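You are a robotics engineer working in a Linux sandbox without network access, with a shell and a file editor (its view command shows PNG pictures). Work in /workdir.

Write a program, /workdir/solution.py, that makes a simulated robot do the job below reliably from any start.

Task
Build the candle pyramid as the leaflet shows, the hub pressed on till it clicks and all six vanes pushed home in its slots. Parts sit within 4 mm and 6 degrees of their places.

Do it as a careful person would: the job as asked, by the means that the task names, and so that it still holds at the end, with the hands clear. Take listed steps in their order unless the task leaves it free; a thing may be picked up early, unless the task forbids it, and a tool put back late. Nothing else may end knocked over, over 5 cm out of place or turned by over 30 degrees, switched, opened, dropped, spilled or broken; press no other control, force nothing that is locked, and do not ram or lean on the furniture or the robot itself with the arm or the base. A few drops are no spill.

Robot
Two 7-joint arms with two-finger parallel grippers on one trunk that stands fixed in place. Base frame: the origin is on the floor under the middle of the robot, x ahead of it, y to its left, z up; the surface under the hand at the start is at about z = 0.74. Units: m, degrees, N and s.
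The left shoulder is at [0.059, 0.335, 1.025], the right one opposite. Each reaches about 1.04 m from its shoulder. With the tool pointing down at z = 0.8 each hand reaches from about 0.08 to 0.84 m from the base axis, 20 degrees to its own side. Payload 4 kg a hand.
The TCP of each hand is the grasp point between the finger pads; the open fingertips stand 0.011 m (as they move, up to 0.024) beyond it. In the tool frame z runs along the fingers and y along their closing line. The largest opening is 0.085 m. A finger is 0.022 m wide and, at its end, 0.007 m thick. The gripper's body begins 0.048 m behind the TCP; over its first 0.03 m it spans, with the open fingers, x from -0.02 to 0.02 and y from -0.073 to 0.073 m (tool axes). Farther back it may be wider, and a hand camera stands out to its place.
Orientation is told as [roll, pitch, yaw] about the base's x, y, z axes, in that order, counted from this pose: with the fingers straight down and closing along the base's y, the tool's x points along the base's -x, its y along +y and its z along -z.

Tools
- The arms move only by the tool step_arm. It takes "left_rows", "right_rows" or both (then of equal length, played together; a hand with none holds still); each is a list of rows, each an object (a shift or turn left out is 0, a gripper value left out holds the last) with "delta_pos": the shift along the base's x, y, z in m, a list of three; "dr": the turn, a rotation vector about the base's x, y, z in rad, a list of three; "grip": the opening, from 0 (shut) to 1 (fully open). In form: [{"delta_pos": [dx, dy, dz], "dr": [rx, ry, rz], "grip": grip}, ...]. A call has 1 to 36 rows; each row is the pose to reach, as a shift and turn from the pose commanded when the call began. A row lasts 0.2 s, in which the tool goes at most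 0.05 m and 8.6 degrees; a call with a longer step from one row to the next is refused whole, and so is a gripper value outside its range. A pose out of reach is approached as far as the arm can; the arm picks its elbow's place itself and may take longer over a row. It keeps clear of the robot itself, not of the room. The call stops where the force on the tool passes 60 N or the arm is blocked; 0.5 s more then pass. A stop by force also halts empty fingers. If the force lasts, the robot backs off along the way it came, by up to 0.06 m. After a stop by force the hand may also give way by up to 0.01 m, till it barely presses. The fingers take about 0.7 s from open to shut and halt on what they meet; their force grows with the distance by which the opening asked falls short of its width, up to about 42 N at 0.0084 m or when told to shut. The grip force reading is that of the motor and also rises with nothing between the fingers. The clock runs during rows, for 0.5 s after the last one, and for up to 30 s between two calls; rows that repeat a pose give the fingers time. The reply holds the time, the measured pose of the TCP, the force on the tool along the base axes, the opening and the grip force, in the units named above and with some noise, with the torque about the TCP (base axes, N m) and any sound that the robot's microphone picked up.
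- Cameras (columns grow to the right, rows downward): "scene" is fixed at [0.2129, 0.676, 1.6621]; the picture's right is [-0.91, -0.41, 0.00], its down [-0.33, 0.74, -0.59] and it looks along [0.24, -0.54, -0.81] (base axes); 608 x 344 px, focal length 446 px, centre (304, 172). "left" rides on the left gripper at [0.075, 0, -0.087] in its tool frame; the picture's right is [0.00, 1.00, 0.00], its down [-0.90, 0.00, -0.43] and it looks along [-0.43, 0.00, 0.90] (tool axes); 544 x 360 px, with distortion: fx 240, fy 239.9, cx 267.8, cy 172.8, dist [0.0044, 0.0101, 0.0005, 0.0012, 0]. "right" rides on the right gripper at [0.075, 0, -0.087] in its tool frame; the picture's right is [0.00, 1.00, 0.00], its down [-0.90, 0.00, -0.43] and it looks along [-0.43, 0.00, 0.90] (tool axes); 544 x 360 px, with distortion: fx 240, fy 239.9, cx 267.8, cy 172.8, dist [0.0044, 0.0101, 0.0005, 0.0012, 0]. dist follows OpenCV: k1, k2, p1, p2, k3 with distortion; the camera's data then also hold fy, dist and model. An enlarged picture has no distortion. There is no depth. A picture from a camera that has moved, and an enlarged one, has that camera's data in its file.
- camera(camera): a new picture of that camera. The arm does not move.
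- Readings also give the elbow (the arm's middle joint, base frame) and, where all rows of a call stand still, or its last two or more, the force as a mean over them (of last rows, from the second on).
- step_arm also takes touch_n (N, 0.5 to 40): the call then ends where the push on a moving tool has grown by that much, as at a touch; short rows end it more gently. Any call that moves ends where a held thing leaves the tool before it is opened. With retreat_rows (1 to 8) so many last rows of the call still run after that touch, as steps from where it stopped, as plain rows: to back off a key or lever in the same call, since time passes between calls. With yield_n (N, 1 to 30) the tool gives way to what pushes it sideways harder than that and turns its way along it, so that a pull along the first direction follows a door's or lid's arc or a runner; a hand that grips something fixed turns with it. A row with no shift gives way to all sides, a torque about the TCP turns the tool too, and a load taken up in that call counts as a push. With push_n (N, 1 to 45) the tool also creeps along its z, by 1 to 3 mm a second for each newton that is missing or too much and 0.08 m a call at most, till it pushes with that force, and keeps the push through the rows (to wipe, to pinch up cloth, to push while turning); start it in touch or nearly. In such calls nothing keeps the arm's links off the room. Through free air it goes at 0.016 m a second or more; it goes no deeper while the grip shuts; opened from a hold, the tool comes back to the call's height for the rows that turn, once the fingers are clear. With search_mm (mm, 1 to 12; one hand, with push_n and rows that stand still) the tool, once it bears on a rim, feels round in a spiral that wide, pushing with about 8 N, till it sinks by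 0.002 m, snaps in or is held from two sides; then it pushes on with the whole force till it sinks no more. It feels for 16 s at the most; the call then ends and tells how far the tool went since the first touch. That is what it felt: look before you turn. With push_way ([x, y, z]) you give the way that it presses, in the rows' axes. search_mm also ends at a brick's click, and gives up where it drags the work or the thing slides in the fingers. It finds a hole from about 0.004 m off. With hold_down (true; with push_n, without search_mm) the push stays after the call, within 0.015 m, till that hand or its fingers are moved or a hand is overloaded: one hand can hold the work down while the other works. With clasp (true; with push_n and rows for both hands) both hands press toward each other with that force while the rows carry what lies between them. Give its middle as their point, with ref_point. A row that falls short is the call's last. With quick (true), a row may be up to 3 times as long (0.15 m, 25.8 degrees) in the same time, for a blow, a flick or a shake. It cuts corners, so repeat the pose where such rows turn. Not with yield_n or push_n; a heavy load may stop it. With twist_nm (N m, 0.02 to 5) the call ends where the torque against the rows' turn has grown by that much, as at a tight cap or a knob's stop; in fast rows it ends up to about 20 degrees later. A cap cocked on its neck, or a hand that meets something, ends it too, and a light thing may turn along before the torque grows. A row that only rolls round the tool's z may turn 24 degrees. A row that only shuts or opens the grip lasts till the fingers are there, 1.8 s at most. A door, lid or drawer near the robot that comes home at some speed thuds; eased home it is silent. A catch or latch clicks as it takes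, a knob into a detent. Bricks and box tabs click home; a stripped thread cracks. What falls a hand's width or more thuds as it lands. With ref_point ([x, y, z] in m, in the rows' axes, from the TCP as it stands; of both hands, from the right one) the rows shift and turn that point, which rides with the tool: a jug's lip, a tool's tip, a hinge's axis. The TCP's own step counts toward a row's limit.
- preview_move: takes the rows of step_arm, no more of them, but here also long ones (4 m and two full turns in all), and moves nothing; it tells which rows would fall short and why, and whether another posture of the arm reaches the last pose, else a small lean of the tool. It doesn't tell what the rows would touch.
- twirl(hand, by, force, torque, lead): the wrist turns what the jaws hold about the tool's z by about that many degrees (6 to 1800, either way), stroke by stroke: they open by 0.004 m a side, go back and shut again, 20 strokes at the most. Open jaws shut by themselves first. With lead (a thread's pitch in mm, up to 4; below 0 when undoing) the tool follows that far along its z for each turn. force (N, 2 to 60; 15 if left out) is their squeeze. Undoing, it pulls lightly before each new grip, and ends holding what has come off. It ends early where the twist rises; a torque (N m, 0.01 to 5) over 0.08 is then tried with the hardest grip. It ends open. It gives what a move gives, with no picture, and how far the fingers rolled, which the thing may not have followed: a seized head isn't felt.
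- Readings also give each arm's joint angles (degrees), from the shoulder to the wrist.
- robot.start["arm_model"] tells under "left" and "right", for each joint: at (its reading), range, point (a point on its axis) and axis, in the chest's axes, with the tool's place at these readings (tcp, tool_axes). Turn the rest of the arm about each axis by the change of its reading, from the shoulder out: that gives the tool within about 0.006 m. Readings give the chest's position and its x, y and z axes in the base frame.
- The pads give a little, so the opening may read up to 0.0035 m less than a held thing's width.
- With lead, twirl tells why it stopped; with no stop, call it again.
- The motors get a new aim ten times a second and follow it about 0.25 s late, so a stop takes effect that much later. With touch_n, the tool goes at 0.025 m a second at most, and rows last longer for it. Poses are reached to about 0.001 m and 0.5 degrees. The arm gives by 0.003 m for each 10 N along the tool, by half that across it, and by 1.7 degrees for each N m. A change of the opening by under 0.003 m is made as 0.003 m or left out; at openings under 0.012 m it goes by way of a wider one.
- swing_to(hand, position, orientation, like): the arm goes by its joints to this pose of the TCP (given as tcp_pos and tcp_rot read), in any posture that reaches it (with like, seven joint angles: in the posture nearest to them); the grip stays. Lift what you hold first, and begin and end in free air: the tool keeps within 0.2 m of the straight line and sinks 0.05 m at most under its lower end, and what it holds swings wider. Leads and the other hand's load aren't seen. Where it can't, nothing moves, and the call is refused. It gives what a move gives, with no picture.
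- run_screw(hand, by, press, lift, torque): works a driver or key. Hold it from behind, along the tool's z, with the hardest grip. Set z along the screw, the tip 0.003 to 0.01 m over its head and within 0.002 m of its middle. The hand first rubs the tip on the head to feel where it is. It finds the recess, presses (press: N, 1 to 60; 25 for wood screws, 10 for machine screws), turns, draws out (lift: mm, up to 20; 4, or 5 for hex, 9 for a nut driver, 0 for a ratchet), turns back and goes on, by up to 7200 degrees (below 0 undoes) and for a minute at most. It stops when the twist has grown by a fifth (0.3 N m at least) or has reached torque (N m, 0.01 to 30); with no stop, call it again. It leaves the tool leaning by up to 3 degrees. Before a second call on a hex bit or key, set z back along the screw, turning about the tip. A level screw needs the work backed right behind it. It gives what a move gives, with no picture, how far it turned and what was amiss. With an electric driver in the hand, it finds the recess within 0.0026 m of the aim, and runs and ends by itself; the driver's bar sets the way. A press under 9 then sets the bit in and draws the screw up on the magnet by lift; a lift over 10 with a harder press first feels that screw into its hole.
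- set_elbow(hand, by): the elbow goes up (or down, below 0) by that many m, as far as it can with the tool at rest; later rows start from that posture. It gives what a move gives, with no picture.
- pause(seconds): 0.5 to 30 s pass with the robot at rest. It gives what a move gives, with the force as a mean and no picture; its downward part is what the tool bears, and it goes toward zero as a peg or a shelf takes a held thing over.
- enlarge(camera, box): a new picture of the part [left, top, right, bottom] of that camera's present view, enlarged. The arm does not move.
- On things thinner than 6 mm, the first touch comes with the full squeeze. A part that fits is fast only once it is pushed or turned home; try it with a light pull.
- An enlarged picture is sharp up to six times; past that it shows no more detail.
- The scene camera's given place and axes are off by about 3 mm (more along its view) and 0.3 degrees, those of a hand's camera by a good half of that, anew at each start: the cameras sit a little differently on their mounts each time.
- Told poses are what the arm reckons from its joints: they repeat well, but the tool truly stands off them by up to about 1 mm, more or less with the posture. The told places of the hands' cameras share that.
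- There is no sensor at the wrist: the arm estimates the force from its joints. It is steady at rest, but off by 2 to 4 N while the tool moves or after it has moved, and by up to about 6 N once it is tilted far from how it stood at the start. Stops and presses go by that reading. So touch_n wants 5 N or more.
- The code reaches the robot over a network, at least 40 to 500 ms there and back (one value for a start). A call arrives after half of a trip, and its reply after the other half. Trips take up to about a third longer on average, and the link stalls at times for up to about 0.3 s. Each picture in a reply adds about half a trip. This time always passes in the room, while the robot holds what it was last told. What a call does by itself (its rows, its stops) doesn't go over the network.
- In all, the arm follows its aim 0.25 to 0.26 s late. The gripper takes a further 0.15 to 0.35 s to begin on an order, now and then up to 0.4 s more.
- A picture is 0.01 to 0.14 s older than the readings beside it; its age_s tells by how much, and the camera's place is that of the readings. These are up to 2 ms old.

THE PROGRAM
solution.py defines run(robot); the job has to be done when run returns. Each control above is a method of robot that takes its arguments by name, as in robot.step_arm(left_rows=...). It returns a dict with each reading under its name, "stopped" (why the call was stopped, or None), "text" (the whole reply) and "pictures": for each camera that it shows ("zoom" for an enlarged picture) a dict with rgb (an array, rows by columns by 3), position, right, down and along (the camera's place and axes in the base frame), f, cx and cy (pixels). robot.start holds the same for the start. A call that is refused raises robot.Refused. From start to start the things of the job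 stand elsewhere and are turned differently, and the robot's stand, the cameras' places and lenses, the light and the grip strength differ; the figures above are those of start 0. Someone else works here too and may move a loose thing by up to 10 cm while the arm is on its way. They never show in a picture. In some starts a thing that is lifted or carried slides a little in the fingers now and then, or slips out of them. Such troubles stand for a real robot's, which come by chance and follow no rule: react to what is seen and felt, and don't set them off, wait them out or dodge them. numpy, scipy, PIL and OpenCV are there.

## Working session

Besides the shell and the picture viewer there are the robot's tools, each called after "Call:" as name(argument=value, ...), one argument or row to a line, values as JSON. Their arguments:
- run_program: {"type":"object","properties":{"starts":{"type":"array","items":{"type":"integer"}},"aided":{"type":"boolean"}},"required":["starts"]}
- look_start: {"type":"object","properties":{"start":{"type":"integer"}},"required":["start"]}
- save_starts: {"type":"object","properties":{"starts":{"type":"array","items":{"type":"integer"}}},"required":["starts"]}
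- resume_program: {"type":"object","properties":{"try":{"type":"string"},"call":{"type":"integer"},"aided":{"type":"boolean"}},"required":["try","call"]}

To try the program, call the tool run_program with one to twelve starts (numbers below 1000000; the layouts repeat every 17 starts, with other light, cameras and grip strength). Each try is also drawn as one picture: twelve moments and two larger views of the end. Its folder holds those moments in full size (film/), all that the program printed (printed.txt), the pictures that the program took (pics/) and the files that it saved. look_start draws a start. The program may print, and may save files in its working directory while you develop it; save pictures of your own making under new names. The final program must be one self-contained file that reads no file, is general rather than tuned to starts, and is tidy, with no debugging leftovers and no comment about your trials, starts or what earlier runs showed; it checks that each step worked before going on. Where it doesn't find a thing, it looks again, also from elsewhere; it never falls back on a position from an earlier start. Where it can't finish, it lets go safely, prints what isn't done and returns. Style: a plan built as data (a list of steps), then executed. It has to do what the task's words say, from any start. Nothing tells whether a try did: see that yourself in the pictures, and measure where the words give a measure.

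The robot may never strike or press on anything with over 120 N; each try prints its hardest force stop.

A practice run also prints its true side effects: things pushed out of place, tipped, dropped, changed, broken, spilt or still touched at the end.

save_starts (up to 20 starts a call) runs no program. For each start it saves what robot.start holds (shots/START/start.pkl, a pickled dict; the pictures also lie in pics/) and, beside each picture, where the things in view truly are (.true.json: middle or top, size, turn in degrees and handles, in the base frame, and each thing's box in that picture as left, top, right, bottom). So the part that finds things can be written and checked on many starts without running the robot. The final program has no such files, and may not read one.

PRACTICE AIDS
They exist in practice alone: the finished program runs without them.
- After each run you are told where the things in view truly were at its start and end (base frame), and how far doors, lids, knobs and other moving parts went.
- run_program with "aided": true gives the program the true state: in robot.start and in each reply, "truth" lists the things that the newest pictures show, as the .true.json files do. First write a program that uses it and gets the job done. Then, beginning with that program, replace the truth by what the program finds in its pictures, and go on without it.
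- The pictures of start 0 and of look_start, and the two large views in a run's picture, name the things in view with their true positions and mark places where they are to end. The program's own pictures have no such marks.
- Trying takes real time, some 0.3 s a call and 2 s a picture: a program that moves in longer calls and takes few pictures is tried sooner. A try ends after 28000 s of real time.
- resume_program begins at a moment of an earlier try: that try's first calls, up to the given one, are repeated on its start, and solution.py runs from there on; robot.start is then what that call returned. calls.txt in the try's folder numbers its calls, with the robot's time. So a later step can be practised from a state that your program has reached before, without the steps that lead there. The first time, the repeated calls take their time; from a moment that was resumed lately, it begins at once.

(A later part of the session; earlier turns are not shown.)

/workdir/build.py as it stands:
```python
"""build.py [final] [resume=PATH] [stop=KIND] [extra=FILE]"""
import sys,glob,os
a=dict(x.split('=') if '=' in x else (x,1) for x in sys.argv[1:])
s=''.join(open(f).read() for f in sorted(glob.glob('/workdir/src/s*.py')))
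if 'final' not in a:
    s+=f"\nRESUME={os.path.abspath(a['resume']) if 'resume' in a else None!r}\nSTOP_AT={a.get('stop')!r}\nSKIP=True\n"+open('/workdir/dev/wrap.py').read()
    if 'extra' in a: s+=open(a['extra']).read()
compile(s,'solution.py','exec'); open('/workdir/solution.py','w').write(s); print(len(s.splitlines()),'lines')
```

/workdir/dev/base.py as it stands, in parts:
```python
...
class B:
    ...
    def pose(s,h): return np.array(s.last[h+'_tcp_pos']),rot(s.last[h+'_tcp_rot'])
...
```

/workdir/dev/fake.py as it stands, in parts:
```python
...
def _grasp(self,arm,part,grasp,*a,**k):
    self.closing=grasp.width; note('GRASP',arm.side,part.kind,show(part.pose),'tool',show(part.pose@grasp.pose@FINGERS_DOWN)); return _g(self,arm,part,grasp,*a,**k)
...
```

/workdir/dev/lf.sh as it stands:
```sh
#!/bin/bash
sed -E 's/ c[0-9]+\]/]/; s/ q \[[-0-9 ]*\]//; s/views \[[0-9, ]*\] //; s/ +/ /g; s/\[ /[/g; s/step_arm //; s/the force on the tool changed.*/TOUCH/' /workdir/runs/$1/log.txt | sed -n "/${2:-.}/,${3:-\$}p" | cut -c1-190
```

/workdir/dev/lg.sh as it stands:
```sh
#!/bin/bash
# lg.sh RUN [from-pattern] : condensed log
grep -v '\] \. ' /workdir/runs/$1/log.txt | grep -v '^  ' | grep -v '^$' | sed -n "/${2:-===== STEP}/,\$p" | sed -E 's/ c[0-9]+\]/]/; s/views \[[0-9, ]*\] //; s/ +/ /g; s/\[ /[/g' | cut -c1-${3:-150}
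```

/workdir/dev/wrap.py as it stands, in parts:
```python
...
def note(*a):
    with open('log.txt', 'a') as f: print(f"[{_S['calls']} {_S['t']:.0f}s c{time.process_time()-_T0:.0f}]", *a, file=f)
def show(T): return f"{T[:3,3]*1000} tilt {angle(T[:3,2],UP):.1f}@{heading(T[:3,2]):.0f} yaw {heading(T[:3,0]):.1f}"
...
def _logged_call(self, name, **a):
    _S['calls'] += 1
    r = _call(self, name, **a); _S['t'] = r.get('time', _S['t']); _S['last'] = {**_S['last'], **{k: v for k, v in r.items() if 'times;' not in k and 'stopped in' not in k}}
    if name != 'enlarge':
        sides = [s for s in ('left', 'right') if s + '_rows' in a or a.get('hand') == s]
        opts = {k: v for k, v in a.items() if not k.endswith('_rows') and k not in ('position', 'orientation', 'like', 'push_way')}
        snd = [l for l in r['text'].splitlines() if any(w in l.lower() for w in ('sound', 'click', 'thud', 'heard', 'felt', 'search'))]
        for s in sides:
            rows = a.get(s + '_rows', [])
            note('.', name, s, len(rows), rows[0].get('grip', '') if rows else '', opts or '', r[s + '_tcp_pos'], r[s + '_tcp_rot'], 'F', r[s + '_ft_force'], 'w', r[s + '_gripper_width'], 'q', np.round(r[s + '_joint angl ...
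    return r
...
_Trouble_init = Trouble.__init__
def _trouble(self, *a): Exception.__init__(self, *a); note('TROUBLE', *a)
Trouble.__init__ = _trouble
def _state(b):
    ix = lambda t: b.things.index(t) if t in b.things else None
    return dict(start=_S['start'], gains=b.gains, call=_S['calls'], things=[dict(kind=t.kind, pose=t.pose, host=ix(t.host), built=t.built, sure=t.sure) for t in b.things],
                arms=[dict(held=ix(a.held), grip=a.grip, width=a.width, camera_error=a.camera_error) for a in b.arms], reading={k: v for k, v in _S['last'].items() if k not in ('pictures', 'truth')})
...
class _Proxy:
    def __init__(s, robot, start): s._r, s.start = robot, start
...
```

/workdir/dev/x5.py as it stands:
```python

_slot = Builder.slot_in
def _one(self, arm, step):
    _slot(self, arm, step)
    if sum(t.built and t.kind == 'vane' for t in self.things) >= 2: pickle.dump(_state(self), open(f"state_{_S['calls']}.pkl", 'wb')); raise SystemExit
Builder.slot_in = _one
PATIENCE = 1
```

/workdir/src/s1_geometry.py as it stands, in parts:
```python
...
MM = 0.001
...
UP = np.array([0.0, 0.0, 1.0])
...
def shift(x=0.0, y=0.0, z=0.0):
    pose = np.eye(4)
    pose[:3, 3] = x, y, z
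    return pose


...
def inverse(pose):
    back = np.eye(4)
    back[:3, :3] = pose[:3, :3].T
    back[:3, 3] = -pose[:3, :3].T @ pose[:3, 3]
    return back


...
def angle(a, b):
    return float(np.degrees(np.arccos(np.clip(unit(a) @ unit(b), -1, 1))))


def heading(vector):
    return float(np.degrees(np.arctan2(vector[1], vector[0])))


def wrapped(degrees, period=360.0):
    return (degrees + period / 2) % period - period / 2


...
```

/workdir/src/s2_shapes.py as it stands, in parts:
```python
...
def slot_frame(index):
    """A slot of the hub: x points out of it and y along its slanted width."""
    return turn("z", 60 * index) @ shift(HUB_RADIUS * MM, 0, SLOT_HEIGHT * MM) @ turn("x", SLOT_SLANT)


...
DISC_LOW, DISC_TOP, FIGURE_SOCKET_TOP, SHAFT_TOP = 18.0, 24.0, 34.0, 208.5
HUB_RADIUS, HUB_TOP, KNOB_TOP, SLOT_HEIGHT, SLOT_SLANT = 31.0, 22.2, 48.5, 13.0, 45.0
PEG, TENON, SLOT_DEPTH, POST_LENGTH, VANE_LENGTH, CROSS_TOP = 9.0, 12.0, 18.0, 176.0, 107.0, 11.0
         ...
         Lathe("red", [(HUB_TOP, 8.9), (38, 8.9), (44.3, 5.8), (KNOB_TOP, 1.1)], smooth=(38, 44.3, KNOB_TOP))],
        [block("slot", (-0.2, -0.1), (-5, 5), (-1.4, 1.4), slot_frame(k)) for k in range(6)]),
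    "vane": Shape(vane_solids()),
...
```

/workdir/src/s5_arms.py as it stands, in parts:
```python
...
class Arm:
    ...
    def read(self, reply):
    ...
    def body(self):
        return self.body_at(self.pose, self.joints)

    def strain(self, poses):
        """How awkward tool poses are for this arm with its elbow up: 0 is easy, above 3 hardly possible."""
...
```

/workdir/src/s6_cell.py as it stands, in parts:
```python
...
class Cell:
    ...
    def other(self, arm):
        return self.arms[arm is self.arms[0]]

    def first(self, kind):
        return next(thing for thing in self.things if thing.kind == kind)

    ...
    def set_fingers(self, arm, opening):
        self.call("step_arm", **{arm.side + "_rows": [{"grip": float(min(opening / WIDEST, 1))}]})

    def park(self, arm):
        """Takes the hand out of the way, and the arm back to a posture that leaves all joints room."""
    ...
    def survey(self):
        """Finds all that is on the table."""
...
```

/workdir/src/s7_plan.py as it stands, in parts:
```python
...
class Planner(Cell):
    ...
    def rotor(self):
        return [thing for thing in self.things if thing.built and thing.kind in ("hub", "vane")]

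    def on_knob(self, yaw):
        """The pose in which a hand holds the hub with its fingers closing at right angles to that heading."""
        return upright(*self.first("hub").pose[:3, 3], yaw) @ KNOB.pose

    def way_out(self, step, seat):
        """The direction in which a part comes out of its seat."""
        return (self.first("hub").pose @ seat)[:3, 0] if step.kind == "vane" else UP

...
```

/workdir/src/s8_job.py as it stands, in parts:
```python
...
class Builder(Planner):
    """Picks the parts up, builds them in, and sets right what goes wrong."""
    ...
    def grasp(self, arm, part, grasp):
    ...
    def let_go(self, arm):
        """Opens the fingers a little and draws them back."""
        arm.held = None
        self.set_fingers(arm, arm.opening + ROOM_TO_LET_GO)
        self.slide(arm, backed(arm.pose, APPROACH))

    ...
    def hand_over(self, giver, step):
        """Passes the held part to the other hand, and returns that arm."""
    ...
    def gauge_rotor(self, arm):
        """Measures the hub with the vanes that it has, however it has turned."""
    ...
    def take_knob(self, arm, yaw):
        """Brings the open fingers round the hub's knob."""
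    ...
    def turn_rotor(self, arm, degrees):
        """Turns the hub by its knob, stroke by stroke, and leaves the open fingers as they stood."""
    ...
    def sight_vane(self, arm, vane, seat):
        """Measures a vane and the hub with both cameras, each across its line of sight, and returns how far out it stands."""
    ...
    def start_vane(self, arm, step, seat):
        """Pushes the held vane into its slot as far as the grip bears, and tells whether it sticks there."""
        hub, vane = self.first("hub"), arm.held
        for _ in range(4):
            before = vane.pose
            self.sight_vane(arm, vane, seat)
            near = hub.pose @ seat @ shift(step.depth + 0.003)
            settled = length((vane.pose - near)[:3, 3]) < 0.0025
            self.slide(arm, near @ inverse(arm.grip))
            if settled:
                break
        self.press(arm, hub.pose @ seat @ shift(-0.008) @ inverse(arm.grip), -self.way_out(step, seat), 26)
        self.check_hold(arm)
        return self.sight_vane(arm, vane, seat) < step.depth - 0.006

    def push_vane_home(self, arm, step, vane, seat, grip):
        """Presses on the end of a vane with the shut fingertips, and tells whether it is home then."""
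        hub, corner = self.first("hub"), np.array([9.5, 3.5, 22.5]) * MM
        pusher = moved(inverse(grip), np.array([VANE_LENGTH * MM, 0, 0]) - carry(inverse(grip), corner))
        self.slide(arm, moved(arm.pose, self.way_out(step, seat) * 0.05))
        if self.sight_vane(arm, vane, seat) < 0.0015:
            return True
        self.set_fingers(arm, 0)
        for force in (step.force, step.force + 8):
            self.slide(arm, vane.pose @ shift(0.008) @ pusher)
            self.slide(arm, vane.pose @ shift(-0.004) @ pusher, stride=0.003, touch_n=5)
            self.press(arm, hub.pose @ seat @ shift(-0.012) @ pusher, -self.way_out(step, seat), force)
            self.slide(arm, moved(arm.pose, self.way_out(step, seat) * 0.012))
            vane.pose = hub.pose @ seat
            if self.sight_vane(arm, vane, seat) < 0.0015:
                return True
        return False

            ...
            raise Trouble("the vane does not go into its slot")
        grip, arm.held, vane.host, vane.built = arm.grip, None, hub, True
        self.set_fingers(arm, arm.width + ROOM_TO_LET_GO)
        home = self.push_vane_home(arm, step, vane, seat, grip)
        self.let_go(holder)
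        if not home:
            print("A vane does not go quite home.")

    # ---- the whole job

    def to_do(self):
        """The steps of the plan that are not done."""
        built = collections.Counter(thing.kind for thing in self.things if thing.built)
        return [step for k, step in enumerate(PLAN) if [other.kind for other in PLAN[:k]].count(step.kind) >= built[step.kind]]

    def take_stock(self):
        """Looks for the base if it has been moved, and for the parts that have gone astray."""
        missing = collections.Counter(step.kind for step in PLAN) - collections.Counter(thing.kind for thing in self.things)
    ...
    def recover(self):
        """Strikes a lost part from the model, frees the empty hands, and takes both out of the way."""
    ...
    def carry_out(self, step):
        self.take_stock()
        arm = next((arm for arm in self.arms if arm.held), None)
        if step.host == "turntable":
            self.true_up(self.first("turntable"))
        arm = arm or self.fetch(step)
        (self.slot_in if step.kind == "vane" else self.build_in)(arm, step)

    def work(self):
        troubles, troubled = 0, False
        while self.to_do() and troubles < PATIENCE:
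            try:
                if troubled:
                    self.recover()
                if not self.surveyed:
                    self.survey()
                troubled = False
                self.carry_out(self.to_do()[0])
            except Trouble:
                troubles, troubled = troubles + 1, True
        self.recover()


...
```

```bash
cd /workdir && python3 - <<'E'
def sub(f,a,b):
    s=open(f).read(); assert a in s,(f,a); open(f,'w').write(s.replace(a,b,1))
sub('src/s7_plan.py','''        return [thing for thing in self.things if thing.built and thing.kind in ("hub", "vane")]''','''        """The hub and the vanes in it."""
        return [self.first("hub")] + [thing for thing in self.things if thing.built and thing.kind == "vane"]''')
E
sed -i 's/>= 2:/>= 6:/' dev/x5.py; python3 build.py resume=runs/018_start0/state_370.pkl extra=dev/x5.py
```

```text
2049 lines
```

Call:
resume_program(
  try="018_start0",
  call=370,
)

```text
start 0: the program ran to its end; ended at 1086 s after 270 calls; force stops 0; side effects: none; picture: runs/019_start0/film.png
truly, at the start (base frame, m): pyramid base middle [0.395, 0.041, 0.758], turned -4.0 degrees; pyramid turntable middle [0.536, 0.46, 0.844], turned 172.0 degrees; skep figure middle [0.509, 0.291, 0.777], turned -65.0 degrees; apple tree figure middle [0.647, 0.342, 0.773], turned -171.0 degrees; turned post middle [0.446, 0.411, 0.844], turned -89.0 degrees; beeswax candle middle [0.361, 0.409, 0.79], turned -89.0 degrees; turned post middle [0.448, 0.347, 0.844], turned -89.0 degrees; beeswax candle middle [0.363, 0.345, 0.79], turned -89.0 degrees; turned post middle [0.449, 0.283, 0.844], turned -89.0 degrees; beeswax candle middle [0.364, 0.281, 0.79], turned -89.0 degrees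; turned post middle [0.45, 0.219, 0.844], turned -89.0 degrees; beeswax candle middle [0.365, 0.217, 0.79], turned -89.0 degrees; pyramid cross middle [0.545, -0.286, 0.77], turned -91.0 degrees; pyramid vane middle [0.449, -0.182, 0.771], turned -91.0 degrees; pyramid vane middle [0.446, -0.307, 0.771], turned -91.0 degrees; pyramid vane middle [0.402, -0.181, 0.771], turned -91.0 degrees
truly, at the end (base frame, m): pyramid base middle [0.395, 0.042, 0.758], turned -4.0 degrees; pyramid turntable middle [0.395, 0.042, 0.862], turned 142.0 degrees; skep figure middle [0.372, 0.061, 0.805], turned 121.0 degrees; apple tree figure middle [0.419, 0.024, 0.815], turned -82.0 degrees; turned post middle [0.328, 0.046, 0.845], turned -64.0 degrees; beeswax candle middle [0.453, -0.024, 0.793], turned -138.0 degrees; turned post middle [0.391, -0.025, 0.845], turned -153.0 degrees; beeswax candle middle [0.336, 0.109, 0.793], turned -93.0 degrees; turned post middle [0.463, 0.038, 0.845], turned -50.0 degrees; beeswax candle middle [0.329, -0.016, 0.793], turned 132.0 degrees; turned post middle [0.4, 0.11, 0.845], turned -64.0 degrees; beeswax candle middle [0.462, 0.1, 0.793], turned -34.0 degrees; pyramid cross middle [0.395, 0.042, 0.925], turned -94.0 degrees; pyramid vane middle [0.342, 0.082, 0.961], turned 143.0 degrees; pyramid vane middle [0.334, 0.016, 0.961], turned -157.0 degrees; pyramid vane middle [0.448, 0.002, 0.961], turned -37.0 degrees
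```

```bash
cd /workdir && dev/lg.sh 019_start0 "===== STEP" 130 | grep -v '\] fit vane.*\|\] fit hub\|find_in_hand' | awk '/press/{printf "%s/%s ", $4,$6; p=1; next} {if(p)print ""; p=0; print}'
```

```text
[370 0s] ===== STEP vane
[381 748s] gauge_rotor[1] hub q 0.72 n 240 moved [0.01 0.07 0.06] [-0.26 0.1 0.02] -> [394.21 41.31 947.4 ] tilt 0.1@-168 yaw 27.2
[393 766s] vane rel [38.51 -2.22 0.36] [-0.04 0.15 0.63]
[396 768s] vane rel [21.71 0.43 0.47] [0.08 0.48 -0.04]
29.0/0.0 25.5/-1.3 24.7/4.8 23.6/6.8 20.2/7.4 17.2/7.8 15.0/7.8 12.6/10.9 11.7/14.3 10.4/19.0 9.9/23.4 6.7/22.7 6.2/28.3 
[410 784s] eased [0.1 -1.4 1.1] [-0.3 1.7 1.2] [-0.3 1. -0.2]
[412 784s] vane rel [0.13 -0.88 -0.94] [0.45 -0.56 0.66]
[416 788s] vane rel [0.17 -1.16 -0.89] [0.36 -0.91 0.23]
[418 792s] ===== STEP vane
[429 812s] gauge_rotor[1] hub q 0.61 n 258 moved [-0. 0.11 -0.03] [-0.06 0.09 0.16] -> [394.42 41.4 947.18] tilt 0.1@122 yaw 88.7
[441 831s] vane rel [38.47 -2.47 0.09] [-0.38 -0.07 0.43]
[444 833s] vane rel [21.45 -0.53 0.43] [0.23 0.06 0.42]
29.0/0.0 26.3/0.4 24.1/3.9 22.0/4.0 19.5/4.9 17.3/6.3 14.5/7.3 12.6/8.8 10.9/12.5 9.0/13.8 7.9/18.6 7.6/23.4 7.2/28.1 
[458 849s] eased [-0.1 -1.9 -1.3] [-0.9 0.7 0.9] [0. 0.6 0. ]
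[460 849s] vane rel [0.03 -0.92 -0.92] [0.27 -1.33 0.07]
[464 852s] vane rel [0.18 -1.1 -0.67] [0.21 -1.15 -0.06]
[466 856s] ===== STEP vane
[477 878s] gauge_rotor[1] hub q 0.65 n 290 moved [-0.01 0.02 -0.03] [0.02 0.1 0.14] -> [394.25 41.61 947.23] tilt 0.2@65 yaw 150.6
[489 897s] vane rel [39.13 -3.87 -0.21] [0.71 0.4 1.07]
[492 899s] vane rel [21.01 0.29 0.19] [-0.44 -0.12 0.2 ]
29.0/0.0 26.1/0.8 25.0/4.9 23.2/7.9 19.8/7.2 17.4/7.3 15.8/9.4 13.1/10.9 11.9/13.4 11.1/18.0 9.8/20.7 7.1/22.7 6.7/27.4 
[506 915s] eased [-2.3 -0.9 1.7] [0.8 3.1 0.5] [-1. 0.2 -0.3]
[508 915s] vane rel [0.22 -1.06 -0.92] [-0.02 -1.24 0.24]
[512 919s] vane rel [0.04 -1.02 -0.92] [0.06 -1.2 0.17]
[514 923s] ===== STEP vane
[525 943s] gauge_rotor[1] hub q 0.67 n 393 moved [-0.03 0.01 -0.07] [0.05 -0. 0.23] -> [394.29 41.63 947.26] tilt 0.2@152 yaw -147
[537 962s] vane rel [38.65 -2.21 0.18] [0.64 0.18 1.06]
[540 964s] vane rel [21.48 0.17 -0.16] [0.62 -0.16 -0.14]
28.8/0.0 26.0/0.8 24.7/3.1 24.1/7.1 22.6/10.9 18.6/11.2 16.4/11.6 14.2/13.0 13.4/15.5 12.1/20.8 11.7/25.1 11.5/28.2 
[553 979s] eased [-0.8 0.1 -1.1] [1.5 1.6 1.2] [0.5 0.2 0.1]
[555 979s] vane rel [3.91 -0.94 -0.62] [0.3 -0.74 0.41]
[559 983s] vane rel [3.81 -0.85 -0.62] [0.67 -0.08 0.57]
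11.5/0.0 11.3/6.1 10.9/8.5 10.0/14.1 10.1/20.4 9.7/25.8 9.5/31.4 9.6/36.0 
[570 998s] eased [-0.2 0.7 0.8] [1.3 -1. 0.8] [0.3 1. -0.2]
[573 998s] vane rel [2.83 -0.64 -0.65] [-0.21 -0.48 -0.69]
15.6/0.0 15.1/4.1 13.7/7.5 12.4/10.5 9.1/10.6 8.7/14.7 8.0/19.7 7.5/27.6 7.4/34.0 6.5/35.8 6.4/42.8 6.0/47.3 
[587 1016s] eased [0.3 -2.2 1.5] [0.7 1.4 0.7] [0.1 0.2 0.2]
[590 1017s] vane rel [0.12 -0.86 -0.84] [-0.23 -1.06 -0.13]
[592 1021s] ===== STEP vane
[603 1042s] gauge_rotor[1] hub q 0.57 n 567 moved [0.02 -0.11 -0.13] [0.46 0.16 0.49] -> [394. 42.24 947.23] tilt 0.6@25 yaw -80.4
[615 1060s] vane rel [37.09 -2.98 0.52] [0.13 -0.07 0.75]
[618 1062s] vane rel [20.79 1.06 -0.68] [0.31 -0.03 -0.1 ]
28.8/0.0 26.0/0.7 24.1/5.3 23.2/9.1 20.9/10.4 18.1/12.2 15.9/12.3 13.6/13.6 11.1/14.8 9.5/17.4 8.0/19.8 6.7/22.4 7.1/29.4 
[632 1078s] eased [-2.2 -3.1 0.5] [0.2 1.9 0.6] [1.2 0.2 -0.2]
[634 1078s] vane rel [0.43 -0.88 -0.84] [0.23 -0.84 0.19]
[638 1082s] vane rel [0.58 -1.11 -0.79] [0.36 -0.91 0.11]
[640 1086s] END
```

```bash
cd /workdir
python3 - <<'E'
def sub(f,a,b):
    s=open(f).read(); assert a in s,(f,a); open(f,'w').write(s.replace(a,b,1))
f='src/s2_shapes.py'
sub(f,"31.0, 22.2, 48.5, 13.0, 45.0","31.0, 22.2, 48.5, 11.8, 45.0")
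sub(f,'''(-1.4, 1.4), slot_frame(k))''','''(-1.4, 1.4), shift(z=1.2 * MM) @ slot_frame(k))''')
f='src/s8_job.py'
sub(f,'''shift(-0.008) @ inverse(arm.grip), -self.way_out(step, seat), 26)''','''shift(-0.007) @ inverse(arm.grip), -self.way_out(step, seat), 29)''')
sub(f,'''        if self.sight_vane(arm, vane, seat) < 0.0015:
            return True
        self.set_fingers(arm, 0)
        for force in (step.force, step.force + 8):''','''        if self.sight_vane(arm, vane, seat) < 0.0005:
            return True
        self.set_fingers(arm, 0)
        for force in (step.force, step.force + 6, step.force + 6):''')
sub(f,"if self.sight_vane(arm, vane, seat) < 0.0015:","if self.sight_vane(arm, vane, seat) < 0.001:")
sub(f,'''    # ---- the whole job
''','''    def line_up(self):
        """Turns the finished rotor till the figures stand in line with two posts, as the leaflet shows them."""
        yaws = np.arange(0, 360, 30)
        holds = np.array([self.on_knob(yaw) for yaw in yaws])
        arm = min(self.arms, key=lambda arm: arm.strain(holds).min())
        self.park(self.other(arm))
        self.take_knob(arm, yaws[arm.strain(holds).argmin()])
        self.turn_rotor(arm, wrapped(heading(self.first("base").pose[:3, 0]) - heading(self.first("turntable").pose[:3, 0]), 90))
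        self.let_go(arm)
        self.gauge_rotor(arm)

    # ---- the whole job
''')
sub(f,'''        troubles, troubled = 0, False
        while self.to_do() and troubles < PATIENCE:
            try:
                if troubled:
                    self.recover()
                if not self.surveyed:
                    self.survey()
                troubled = False
                self.carry_out(self.to_do()[0])
            except Trouble:
                troubles, troubled = troubles + 1, True
''','''        trouble = None
        for _ in range(PATIENCE):
            try:
                if trouble:
                    self.recover()
                if not self.surveyed:
                    self.survey()
                if isinstance(trouble, Stuck):
                    self.hand_over(next(arm for arm in self.arms if arm.held), self.to_do()[0])
                while self.to_do():
                    self.carry_out(self.to_do()[0])
                self.line_up()
                break
            except Trouble as latest:
                trouble = latest
''')
f='dev/wrap.py'
sub(f,"def _trouble(self, *a): Exception.__init__(self, *a); note('TROUBLE', *a)","def _trouble(self, *a): Exception.__init__(self, *a); note('TROUBLE', *a, '| in', ' < '.join(x.name for x in traceback.extract_stack()[-2::-1] if x.name not in ('g', '_logged_step', '_logged_call'))[:60])")
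sub(f,"('sound', 'click', 'thud', 'heard', 'felt', 'search')","('heard', 'felt', 'search')")
open(f,'a').write('''_grasp = Builder.grasp
def _logged_grasp(self, arm, part, grasp):
    note('GRASP', arm.side, part.kind, show(part.pose), 'lean %.0f' % angle((part.pose @ grasp.pose)[:3, 2], -UP), 'vs axis %.0f' % angle(grasp.pose[:3, 2], -UP)); return _grasp(self, arm, part, grasp)
Builder.grasp = _logged_grasp
_recover = Builder.recover
def _logged_recover(self):
    pickle.dump(_state(self), open(f"state_{_S['calls']}.pkl", 'wb')); note('RECOVER'); return _recover(self)
Builder.recover = _logged_recover
''')
E
cat > dev/sm.py <<'E'
"""sm.py RUNPREFIX: one short summary per start"""
import sys,glob,re,numpy as np
for pre in sys.argv[1:]:
  for d in sorted(glob.glob(f'/workdir/runs/{pre}*'),key=lambda s:int(s.split('start')[1])):
    L=open(d+'/log.txt').read().splitlines(); step='survey'; out=[]; vanes=[]; last=None; worst={}; push=[]; n=0
    num=lambda s:[float(x) for x in re.findall(r'-?\d+\.?\d*',s)]
    for l in L+['[] ===== STEP end']:
        head=re.sub(r' c\d+\]',']',l.split('] ')[0]+']'); body=l.split('] ',1)[-1]
        if '===== STEP' in l:
            if last is not None: vanes.append('%.1f/%d'%(last,max(push or [0]))); last=None; push=[]
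            step=l.split()[-1]
        elif body.startswith('TROUBLE'): out.append(f'   {head} {step}: {body[8:130]}')
        elif 'heard' in l and 'snap' not in l and body.startswith('.'): out.append(f'   {head} {step}: '+l[l.index('heard'):][:30])
        elif body.startswith('vane rel'): last=num(body)[0]
        elif body.startswith('press'): push.append(num(body)[1])
        elif body.startswith('left at'):
            v=num(body); w=worst.setdefault(step,[0,0,0]); worst[step]=[max(w[0],np.hypot(*v[:2])),max(w[1],v[2],key=abs),max(w[2],v[3])]
        elif body.startswith('touch ') and num(body)[2]>4: out.append(f'   {head} {body}')
        elif 'Error' in l: out.append('   '+l[:150])
    end=[l for l in L if l.endswith('END')]
    print(d.split('/')[-1],end[-1].split(']')[0]+']' if end else 'unfinished','vanes',' '.join(vanes),'|',' '.join(f'{k[:4]} {a:.1f},{b:.1f},{c:.0f}°' for k,(a,b,c) in worst.items()))
    if out: print('\n'.join(out[:14]))
E
python3 build.py
```

```text
2065 lines
```

Call:
run_program(
  starts=[11,12,13,14,15,16,2,3],
)

```text
start 11: the program ran to its end; ended at 401 s after 150 calls; force stops 0; side effects: none; picture: runs/020_start11/film.png
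truly, at the start (base frame, m): pyramid base middle [0.538, -0.016, 0.758], turned -97.0 degrees; pyramid turntable middle [0.656, 0.431, 0.859], turned -108.0 degrees; skep figure middle [0.303, 0.394, 0.753], turned -119.0 degrees; apple tree figure middle [0.576, 0.105, 0.752], turned -92.0 degrees; turned post middle [0.493, 0.42, 0.844], turned -98.0 degrees; beeswax candle middle [0.409, 0.433, 0.79], turned -98.0 degrees; turned post middle [0.484, 0.357, 0.844], turned -98.0 degrees; beeswax candle middle [0.4, 0.369, 0.79], turned -98.0 degrees; turned post middle [0.475, 0.294, 0.844], turned -98.0 degrees; beeswax candle middle [0.39, 0.306, 0.79], turned -98.0 degrees; turned post middle [0.465, 0.23, 0.844], turned -98.0 degrees; beeswax candle middle [0.381, 0.243, 0.79], turned -98.0 degrees; pyramid cross middle [0.5, -0.336, 0.77], turned -91.0 degrees; pyramid vane middle [0.404, -0.232, 0.771], turned -91.0 degrees; pyramid vane middle [0.401, -0.357, 0.771], turned -91.0 degrees; pyramid vane middle [0.357, -0.23, 0.771], turned -91.0 degrees
truly, at the end (base frame, m): pyramid base middle [0.538, -0.016, 0.758], turned -97.0 degrees; pyramid turntable middle [0.538, -0.016, 0.862], turned -96.0 degrees; skep figure middle [0.303, 0.394, 0.753], turned -119.0 degrees; apple tree figure middle [0.576, 0.104, 0.752], turned -92.0 degrees; turned post middle [0.493, 0.42, 0.844], turned -98.0 degrees; beeswax candle middle [0.409, 0.433, 0.79], turned -98.0 degrees; turned post middle [0.484, 0.357, 0.844], turned -98.0 degrees; beeswax candle middle [0.4, 0.369, 0.79], turned -98.0 degrees; turned post middle [0.475, 0.294, 0.844], turned -98.0 degrees; beeswax candle middle [0.39, 0.306, 0.79], turned -98.0 degrees; turned post middle [0.465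, 0.23, 0.844], turned -98.0 degrees; beeswax candle middle [0.381, 0.243, 0.79], turned -98.0 degrees; pyramid cross middle [0.5, -0.336, 0.77], turned -91.0 degrees; pyramid vane middle [0.404, -0.232, 0.771], turned -91.0 degrees; pyramid vane middle [0.401, -0.357, 0.771], turned -91.0 degrees; pyramid vane middle [0.357, -0.23, 0.771], turned -91.0 degrees
Not built in: 1 x tree
Not built in: 1 x skep
Not built in: 4 x post
Not built in: 1 x cross
Not built in: 4 x candle
Not built in: 1 x hub
Not built in: 6 x vane

start 12: the program ran to its end; ended at 580 s after 221 calls; force stops 0; side effects: none; picture: runs/020_start12/film.png
truly, at the start (base frame, m): pyramid base middle [0.52, 0.037, 0.758], turned -97.0 degrees; pyramid turntable middle [0.612, 0.336, 0.859], turned 18.0 degrees; skep figure middle [0.322, 0.498, 0.762], turned -177.0 degrees; apple tree figure middle [0.437, 0.471, 0.773], turned -127.0 degrees; turned post middle [0.46, 0.419, 0.844], turned -86.0 degrees; beeswax candle middle [0.375, 0.413, 0.79], turned -86.0 degrees; turned post middle [0.465, 0.355, 0.844], turned -86.0 degrees; beeswax candle middle [0.38, 0.349, 0.79], turned -86.0 degrees; turned post middle [0.47, 0.292, 0.844], turned -86.0 degrees; beeswax candle middle [0.385, 0.285, 0.79], turned -86.0 degrees; turned post middle [0.475, 0.228, 0.844], turned -86.0 degrees; beeswax candle middle [0.39, 0.221, 0.79], turned -86.0 degrees; pyramid cross middle [0.515, -0.34, 0.77], turned -110.0 degrees; pyramid vane middle [0.458, -0.211, 0.771], turned -110.0 degrees; pyramid vane middle [0.415, -0.328, 0.771], turned -110.0 degrees; pyramid vane middle [0.413, -0.195, 0.771], turned -110.0 degrees
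truly, at the end (base frame, m): pyramid base middle [0.52, 0.037, 0.758], turned -97.0 degrees; pyramid turntable middle [0.52, 0.037, 0.862], turned 82.0 degrees; skep figure middle [0.322, 0.498, 0.762], turned -177.0 degrees; apple tree figure middle [0.437, 0.471, 0.773], turned -127.0 degrees; turned post middle [0.46, 0.419, 0.844], turned -86.0 degrees; beeswax candle middle [0.375, 0.413, 0.79], turned -86.0 degrees; turned post middle [0.465, 0.355, 0.844], turned -86.0 degrees; beeswax candle middle [0.38, 0.349, 0.79], turned -86.0 degrees; turned post middle [0.47, 0.292, 0.844], turned -86.0 degrees; beeswax candle middle [0.385, 0.285, 0.79], turned -86.0 degrees; turned post middle [0.475, 0.228, 0.844], turned -86.0 degrees; beeswax candle middle [0.39, 0.221, 0.79], turned -86.0 degrees; pyramid cross middle [0.515, -0.34, 0.77], turned -110.0 degrees; pyramid vane middle [0.458, -0.211, 0.771], turned -110.0 degrees; pyramid vane middle [0.415, -0.328, 0.771], turned -110.0 degrees; pyramid vane middle [0.413, -0.195, 0.771], turned -110.0 degrees
Not built in: 1 x tree
Not built in: 1 x skep
Not built in: 4 x post
Not built in: 1 x cross
Not built in: 4 x candle
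Not built in: 1 x hub
Not built in: 6 x vane

start 13: the program ran to its end; ended at 621 s after 163 calls; force stops 0; side effects: none; picture: runs/020_start13/film.png
truly, at the start (base frame, m): pyramid base middle [0.417, -0.049, 0.758], turned 8.0 degrees; pyramid turntable middle [0.505, 0.381, 0.844], turned 126.0 degrees; skep figure middle [0.45, 0.228, 0.777], turned -35.0 degrees; apple tree figure middle [0.364, 0.4, 0.773], turned 89.0 degrees; turned post middle [0.405, 0.336, 0.844], turned -90.0 degrees; beeswax candle middle [0.32, 0.336, 0.79], turned -90.0 degrees; turned post middle [0.405, 0.272, 0.844], turned -90.0 degrees; beeswax candle middle [0.32, 0.272, 0.79], turned -90.0 degrees; turned post middle [0.405, 0.208, 0.844], turned -90.0 degrees; beeswax candle middle [0.32, 0.208, 0.79], turned -90.0 degrees; turned post middle [0.405, 0.144, 0.844], turned -90.0 degrees; beeswax candle middle [0.32, 0.144, 0.79], turned -90.0 degrees; pyramid cross middle [0.462, -0.437, 0.77], turned -112.0 degrees; pyramid vane middle [0.41, -0.306, 0.771], turned -112.0 degrees; pyramid vane middle [0.363, -0.422, 0.771], turned -112.0 degrees; pyramid vane middle [0.366, -0.289, 0.771], turned -112.0 degrees
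truly, at the end (base frame, m): pyramid base middle [0.417, -0.049, 0.758], turned 8.0 degrees; pyramid turntable middle [0.417, -0.049, 0.862], turned 98.0 degrees; skep figure middle [0.45, 0.228, 0.777], turned -35.0 degrees; apple tree figure middle [0.364, 0.4, 0.773], turned 89.0 degrees; turned post middle [0.405, 0.336, 0.844], turned -90.0 degrees; beeswax candle middle [0.32, 0.336, 0.79], turned -90.0 degrees; turned post middle [0.405, 0.272, 0.844], turned -90.0 degrees; beeswax candle middle [0.32, 0.272, 0.79], turned -90.0 degrees; turned post middle [0.405, 0.208, 0.844], turned -90.0 degrees; beeswax candle middle [0.32, 0.208, 0.79], turned -90.0 degrees; turned post middle [0.405, 0.144, 0.844], turned -90.0 degrees; beeswax candle middle [0.32, 0.144, 0.79], turned -90.0 degrees; pyramid cross middle [0.462, -0.437, 0.77], turned -112.0 degrees; pyramid vane middle [0.41, -0.306, 0.771], turned -112.0 degrees; pyramid vane middle [0.363, -0.422, 0.771], turned -112.0 degrees; pyramid vane middle [0.366, -0.289, 0.771], turned -112.0 degrees
Not built in: 1 x tree
Not built in: 1 x skep
Not built in: 4 x post
Not built in: 1 x cross
Not built in: 4 x candle
Not built in: 1 x hub
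Not built in: 6 x vane

start 14: the program ran to its end; ended at 231 s after 113 calls; force stops 0; side effects: advent tree is still touched; picture: runs/020_start14/film.png
truly, at the start (base frame, m): pyramid base middle [0.52, -0.029, 0.758], turned 4.0 degrees; pyramid turntable middle [0.592, 0.404, 0.844], turned 26.0 degrees; skep figure middle [0.514, 0.275, 0.778], turned -92.0 degrees; turned post middle [0.414, 0.405, 0.844], turned -92.0 degrees; beeswax candle middle [0.33, 0.408, 0.79], turned -92.0 degrees; turned post middle [0.412, 0.341, 0.844], turned -92.0 degrees; beeswax candle middle [0.327, 0.344, 0.79], turned -92.0 degrees; turned post middle [0.409, 0.277, 0.844], turned -92.0 degrees; beeswax candle middle [0.325, 0.28, 0.79], turned -92.0 degrees; turned post middle [0.407, 0.213, 0.844], turned -92.0 degrees; beeswax candle middle [0.322, 0.216, 0.79], turned -92.0 degrees; pyramid cross middle [0.488, -0.358, 0.77], turned -87.0 degrees; pyramid vane middle [0.384, -0.262, 0.771], turned -87.0 degrees; pyramid vane middle [0.391, -0.387, 0.771], turned -87.0 degrees; pyramid vane middle [0.337, -0.265, 0.771], turned -87.0 degrees; pyramid vane middle [0.344, -0.389, 0.771], turned -87.0 degrees
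truly, at the end (base frame, m): pyramid base middle [0.52, -0.029, 0.758], turned 4.0 degrees; pyramid turntable middle [0.52, -0.029, 0.862], turned -86.0 degrees; skep figure middle [0.514, 0.275, 0.778], turned -92.0 degrees; apple tree figure middle [0.452, -0.471, 1.148], turned -121.0 degrees; turned post middle [0.414, 0.405, 0.844], turned -92.0 degrees; beeswax candle middle [0.33, 0.408, 0.79], turned -92.0 degrees; turned post middle [0.412, 0.341, 0.844], turned -92.0 degrees; beeswax candle middle [0.327, 0.344, 0.79], turned -92.0 degrees; turned post middle [0.409, 0.277, 0.844], turned -92.0 degrees; beeswax candle middle [0.325, 0.28, 0.79], turned -92.0 degrees; turned post middle [0.407, 0.213, 0.844], turned -92.0 degrees; beeswax candle middle [0.322, 0.216, 0.79], turned -92.0 degrees; pyramid cross middle [0.488, -0.358, 0.77], turned -87.0 degrees; pyramid vane middle [0.384, -0.262, 0.771], turned -87.0 degrees; pyramid vane middle [0.391, -0.387, 0.771], turned -87.0 degrees; pyramid vane middle [0.337, -0.265, 0.771], turned -87.0 degrees
Not built in: 1 x tree
Not built in: 1 x skep
Not built in: 4 x post
Not built in: 1 x cross
Not built in: 4 x candle
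Not built in: 1 x hub
Not built in: 6 x vane

start 15: the program ran to its end; ended at 980 s after 545 calls; force stops 0; side effects: advent vane0 is still touched; picture: runs/020_start15/film.png
truly, at the start (base frame, m): pyramid base middle [0.544, 0.031, 0.758], turned -87.0 degrees; pyramid turntable middle [0.683, 0.423, 0.844], turned -91.0 degrees; skep figure middle [0.357, 0.044, 0.762], turned -148.0 degrees; apple tree figure middle [0.36, 0.105, 0.773], turned -12.0 degrees; turned post middle [0.495, 0.45, 0.844], turned -103.0 degrees; beeswax candle middle [0.413, 0.47, 0.79], turned -103.0 degrees; turned post middle [0.481, 0.388, 0.844], turned -103.0 degrees; beeswax candle middle [0.398, 0.407, 0.79], turned -103.0 degrees; turned post middle [0.466, 0.326, 0.844], turned -103.0 degrees; beeswax candle middle [0.383, 0.345, 0.79], turned -103.0 degrees; turned post middle [0.451, 0.263, 0.844], turned -103.0 degrees; beeswax candle middle [0.368, 0.283, 0.79], turned -103.0 degrees; pyramid cross middle [0.559, -0.301, 0.77], turned -81.0 degrees; pyramid vane middle [0.446, -0.216, 0.771], turned -81.0 degrees; pyramid vane middle [0.466, -0.339, 0.771], turned -81.0 degrees; pyramid vane middle [0.4, -0.223, 0.771], turned -81.0 degrees
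truly, at the end (base frame, m): pyramid base middle [0.544, 0.031, 0.758], turned -87.0 degrees; pyramid turntable middle [0.544, 0.03, 0.862], turned -56.0 degrees; skep figure middle [0.561, 0.006, 0.805], turned -145.0 degrees; apple tree figure middle [0.528, 0.055, 0.815], turned 81.0 degrees; turned post middle [0.541, 0.099, 0.845], turned -147.0 degrees; beeswax candle middle [0.604, 0.096, 0.793], turned -72.0 degrees; turned post middle [0.477, 0.026, 0.845], turned -57.0 degrees; beeswax candle middle [0.486, -0.036, 0.793], turned 108.0 degrees; turned post middle [0.612, 0.034, 0.845], turned -102.0 degrees; beeswax candle middle [0.479, 0.089, 0.794], turned 3.0 degrees; turned post middle [0.548, -0.037, 0.845], turned -86.0 degrees; beeswax candle middle [0.611, -0.029, 0.793], turned -86.0 degrees; pyramid cross middle [0.545, 0.031, 0.925], turned -87.0 degrees; pyramid vane middle [0.478, -0.013, 1.112], turned -178.0 degrees; pyramid vane middle [0.358, -0.01, 0.741], turned 34.0 degrees; pyramid vane middle [0.4, -0.223, 0.771], turned -81.0 degrees
<run_path>.Trouble: swing_to was refused: it found no way there; nothing moved

start 16: the program ran to its end; ended at 508 s after 196 calls; force stops 0; side effects: none; picture: runs/020_start16/film.png
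truly, at the start (base frame, m): pyramid base middle [0.561, 0.065, 0.758], turned 4.0 degrees; pyramid turntable middle [0.559, 0.443, 0.861], turned -84.0 degrees; skep figure middle [0.646, 0.406, 0.762], turned 60.0 degrees; apple tree figure middle [0.498, 0.526, 0.773], turned 54.0 degrees; turned post middle [0.451, 0.464, 0.844], turned -84.0 degrees; beeswax candle middle [0.367, 0.456, 0.79], turned -84.0 degrees; turned post middle [0.458, 0.4, 0.844], turned -84.0 degrees; beeswax candle middle [0.373, 0.392, 0.79], turned -84.0 degrees; turned post middle [0.464, 0.337, 0.844], turned -84.0 degrees; beeswax candle middle [0.379, 0.328, 0.79], turned -84.0 degrees; turned post middle [0.47, 0.273, 0.844], turned -84.0 degrees; beeswax candle middle [0.386, 0.265, 0.79], turned -84.0 degrees; pyramid cross middle [0.536, -0.312, 0.77], turned -103.0 degrees; pyramid vane middle [0.463, -0.19, 0.771], turned -103.0 degrees; pyramid vane middle [0.435, -0.312, 0.771], turned -103.0 degrees; pyramid vane middle [0.418, -0.18, 0.771], turned -103.0 degrees
truly, at the end (base frame, m): pyramid base middle [0.561, 0.065, 0.758], turned 4.0 degrees; pyramid turntable middle [0.561, 0.065, 0.862], turned -85.0 degrees; skep figure middle [0.646, 0.406, 0.762], turned 60.0 degrees; apple tree figure middle [0.559, 0.095, 0.815], turned 150.0 degrees; turned post middle [0.451, 0.464, 0.844], turned -84.0 degrees; beeswax candle middle [0.367, 0.456, 0.79], turned -84.0 degrees; turned post middle [0.458, 0.4, 0.844], turned -84.0 degrees; beeswax candle middle [0.373, 0.392, 0.79], turned -84.0 degrees; turned post middle [0.464, 0.337, 0.844], turned -84.0 degrees; beeswax candle middle [0.379, 0.328, 0.79], turned -84.0 degrees; turned post middle [0.47, 0.273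, 0.844], turned -84.0 degrees; beeswax candle middle [0.386, 0.265, 0.79], turned -84.0 degrees; pyramid cross middle [0.536, -0.312, 0.77], turned -103.0 degrees; pyramid vane middle [0.463, -0.19, 0.771], turned -103.0 degrees; pyramid vane middle [0.435, -0.312, 0.771], turned -103.0 degrees; pyramid vane middle [0.418, -0.18, 0.771], turned -103.0 degrees
Not built in: 1 x skep
Not built in: 4 x post
Not built in: 1 x cross
Not built in: 4 x candle
Not built in: 1 x hub
Not built in: 6 x vane

start 2: the program ran to its end; ended at 404 s after 209 calls; force stops 0; side effects: advent tree is still touched; picture: runs/020_start2/film.png
truly, at the start (base frame, m): pyramid base middle [0.527, 0.069, 0.758], turned -88.0 degrees; pyramid turntable middle [0.712, 0.463, 0.838], turned 104.0 degrees; skep figure middle [0.362, 0.06, 0.762], turned 31.0 degrees; apple tree figure middle [0.294, 0.235, 0.773], turned 35.0 degrees; turned post middle [0.5, 0.476, 0.844], turned -85.0 degrees; beeswax candle middle [0.415, 0.468, 0.79], turned -85.0 degrees; turned post middle [0.506, 0.412, 0.844], turned -85.0 degrees; beeswax candle middle [0.421, 0.404, 0.79], turned -85.0 degrees; turned post middle [0.512, 0.348, 0.844], turned -85.0 degrees; beeswax candle middle [0.427, 0.341, 0.79], turned -85.0 degrees; turned post middle [0.518, 0.285, 0.844], turned -85.0 degrees; beeswax candle middle [0.433, 0.277, 0.79], turned -85.0 degrees; pyramid cross middle [0.515, -0.266, 0.77], turned -92.0 degrees; pyramid vane middle [0.421, -0.161, 0.771], turned -92.0 degrees; pyramid vane middle [0.416, -0.286, 0.771], turned -92.0 degrees; pyramid vane middle [0.374, -0.159, 0.771], turned -92.0 degrees
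truly, at the end (base frame, m): pyramid base middle [0.527, 0.062, 0.758], turned -88.0 degrees; pyramid turntable middle [0.528, 0.053, 0.863], turned -4.0 degrees; skep figure middle [0.362, 0.06, 0.762], turned 31.0 degrees; apple tree figure middle [0.507, 0.067, 0.847], turned 119.0 degrees; turned post middle [0.5, 0.476, 0.844], turned -85.0 degrees; beeswax candle middle [0.415, 0.468, 0.79], turned -85.0 degrees; turned post middle [0.506, 0.412, 0.844], turned -85.0 degrees; beeswax candle middle [0.421, 0.404, 0.79], turned -85.0 degrees; turned post middle [0.512, 0.348, 0.844], turned -85.0 degrees; beeswax candle middle [0.427, 0.341, 0.79], turned -85.0 degrees; turned post middle [0.518, 0.285, 0.844], turned -85.0 degrees; beeswax candle middle [0.433, 0.277, 0.79], turned -85.0 degrees; pyramid cross middle [0.515, -0.266, 0.77], turned -92.0 degrees; pyramid vane middle [0.421, -0.161, 0.771], turned -92.0 degrees; pyramid vane middle [0.416, -0.286, 0.771], turned -92.0 degrees; pyramid vane middle [0.374, -0.159, 0.771], turned -92.0 degrees
<run_path>.Trouble: the right hand finds no way out

start 3: the program ran to its end; ended at 823 s after 445 calls; force stops 0; side effects: advent vane1 is still touched; picture: runs/020_start3/film.png
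truly, at the start (base frame, m): pyramid base middle [0.495, 0.006, 0.758], turned -77.0 degrees; pyramid turntable middle [0.473, 0.504, 0.844], turned -161.0 degrees; skep figure middle [0.261, 0.115, 0.762], turned -126.0 degrees; apple tree figure middle [0.555, 0.347, 0.767], turned -42.0 degrees; turned post middle [0.419, 0.419, 0.844], turned -94.0 degrees; beeswax candle middle [0.334, 0.425, 0.79], turned -94.0 degrees; turned post middle [0.414, 0.355, 0.844], turned -94.0 degrees; beeswax candle middle [0.329, 0.361, 0.79], turned -94.0 degrees; turned post middle [0.409, 0.291, 0.844], turned -94.0 degrees; beeswax candle middle [0.325, 0.297, 0.79], turned -94.0 degrees; turned post middle [0.405, 0.227, 0.844], turned -94.0 degrees; beeswax candle middle [0.32, 0.233, 0.79], turned -94.0 degrees; pyramid cross middle [0.465, -0.389, 0.77], turned -113.0 degrees; pyramid vane middle [0.415, -0.257, 0.771], turned -113.0 degrees; pyramid vane middle [0.366, -0.373, 0.771], turned -113.0 degrees; pyramid vane middle [0.371, -0.239, 0.771], turned -113.0 degrees
truly, at the end (base frame, m): pyramid base middle [0.516, -0.104, 0.758], turned -83.0 degrees; pyramid turntable middle [0.524, -0.475, 1.057], turned 81.0 degrees; skep figure middle [0.236, -0.52, 0.753], turned 41.0 degrees; apple tree figure middle [0.27, -0.428, 0.752], turned 23.0 degrees; turned post middle [0.508, -0.037, 0.845], turned -141.0 degrees; beeswax candle middle [0.571, -0.034, 0.793], turned -53.0 degrees; turned post middle [0.449, -0.113, 0.845], turned -93.0 degrees; beeswax candle middle [0.463, -0.175, 0.793], turned 128.0 degrees; turned post middle [0.547, -0.294, 0.763], turned -42.0 degrees; beeswax candle middle [0.448, -0.051, 0.795], turned 127.0 degrees; turned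 post middle [0.579, -0.105, 0.845], turned -71.0 degrees; beeswax candle middle [0.586, -0.157, 0.793], turned -53.0 degrees; pyramid cross middle [0.555, -0.517, 1.004], turned -137.0 degrees; pyramid vane middle [0.414, -0.26, 0.771], turned -113.0 degrees; pyramid vane middle [0.454, -0.471, 1.157], turned -120.0 degrees; pyramid vane middle [0.371, -0.241, 0.771], turned -113.0 degrees
Not built in: 6 x vane
```

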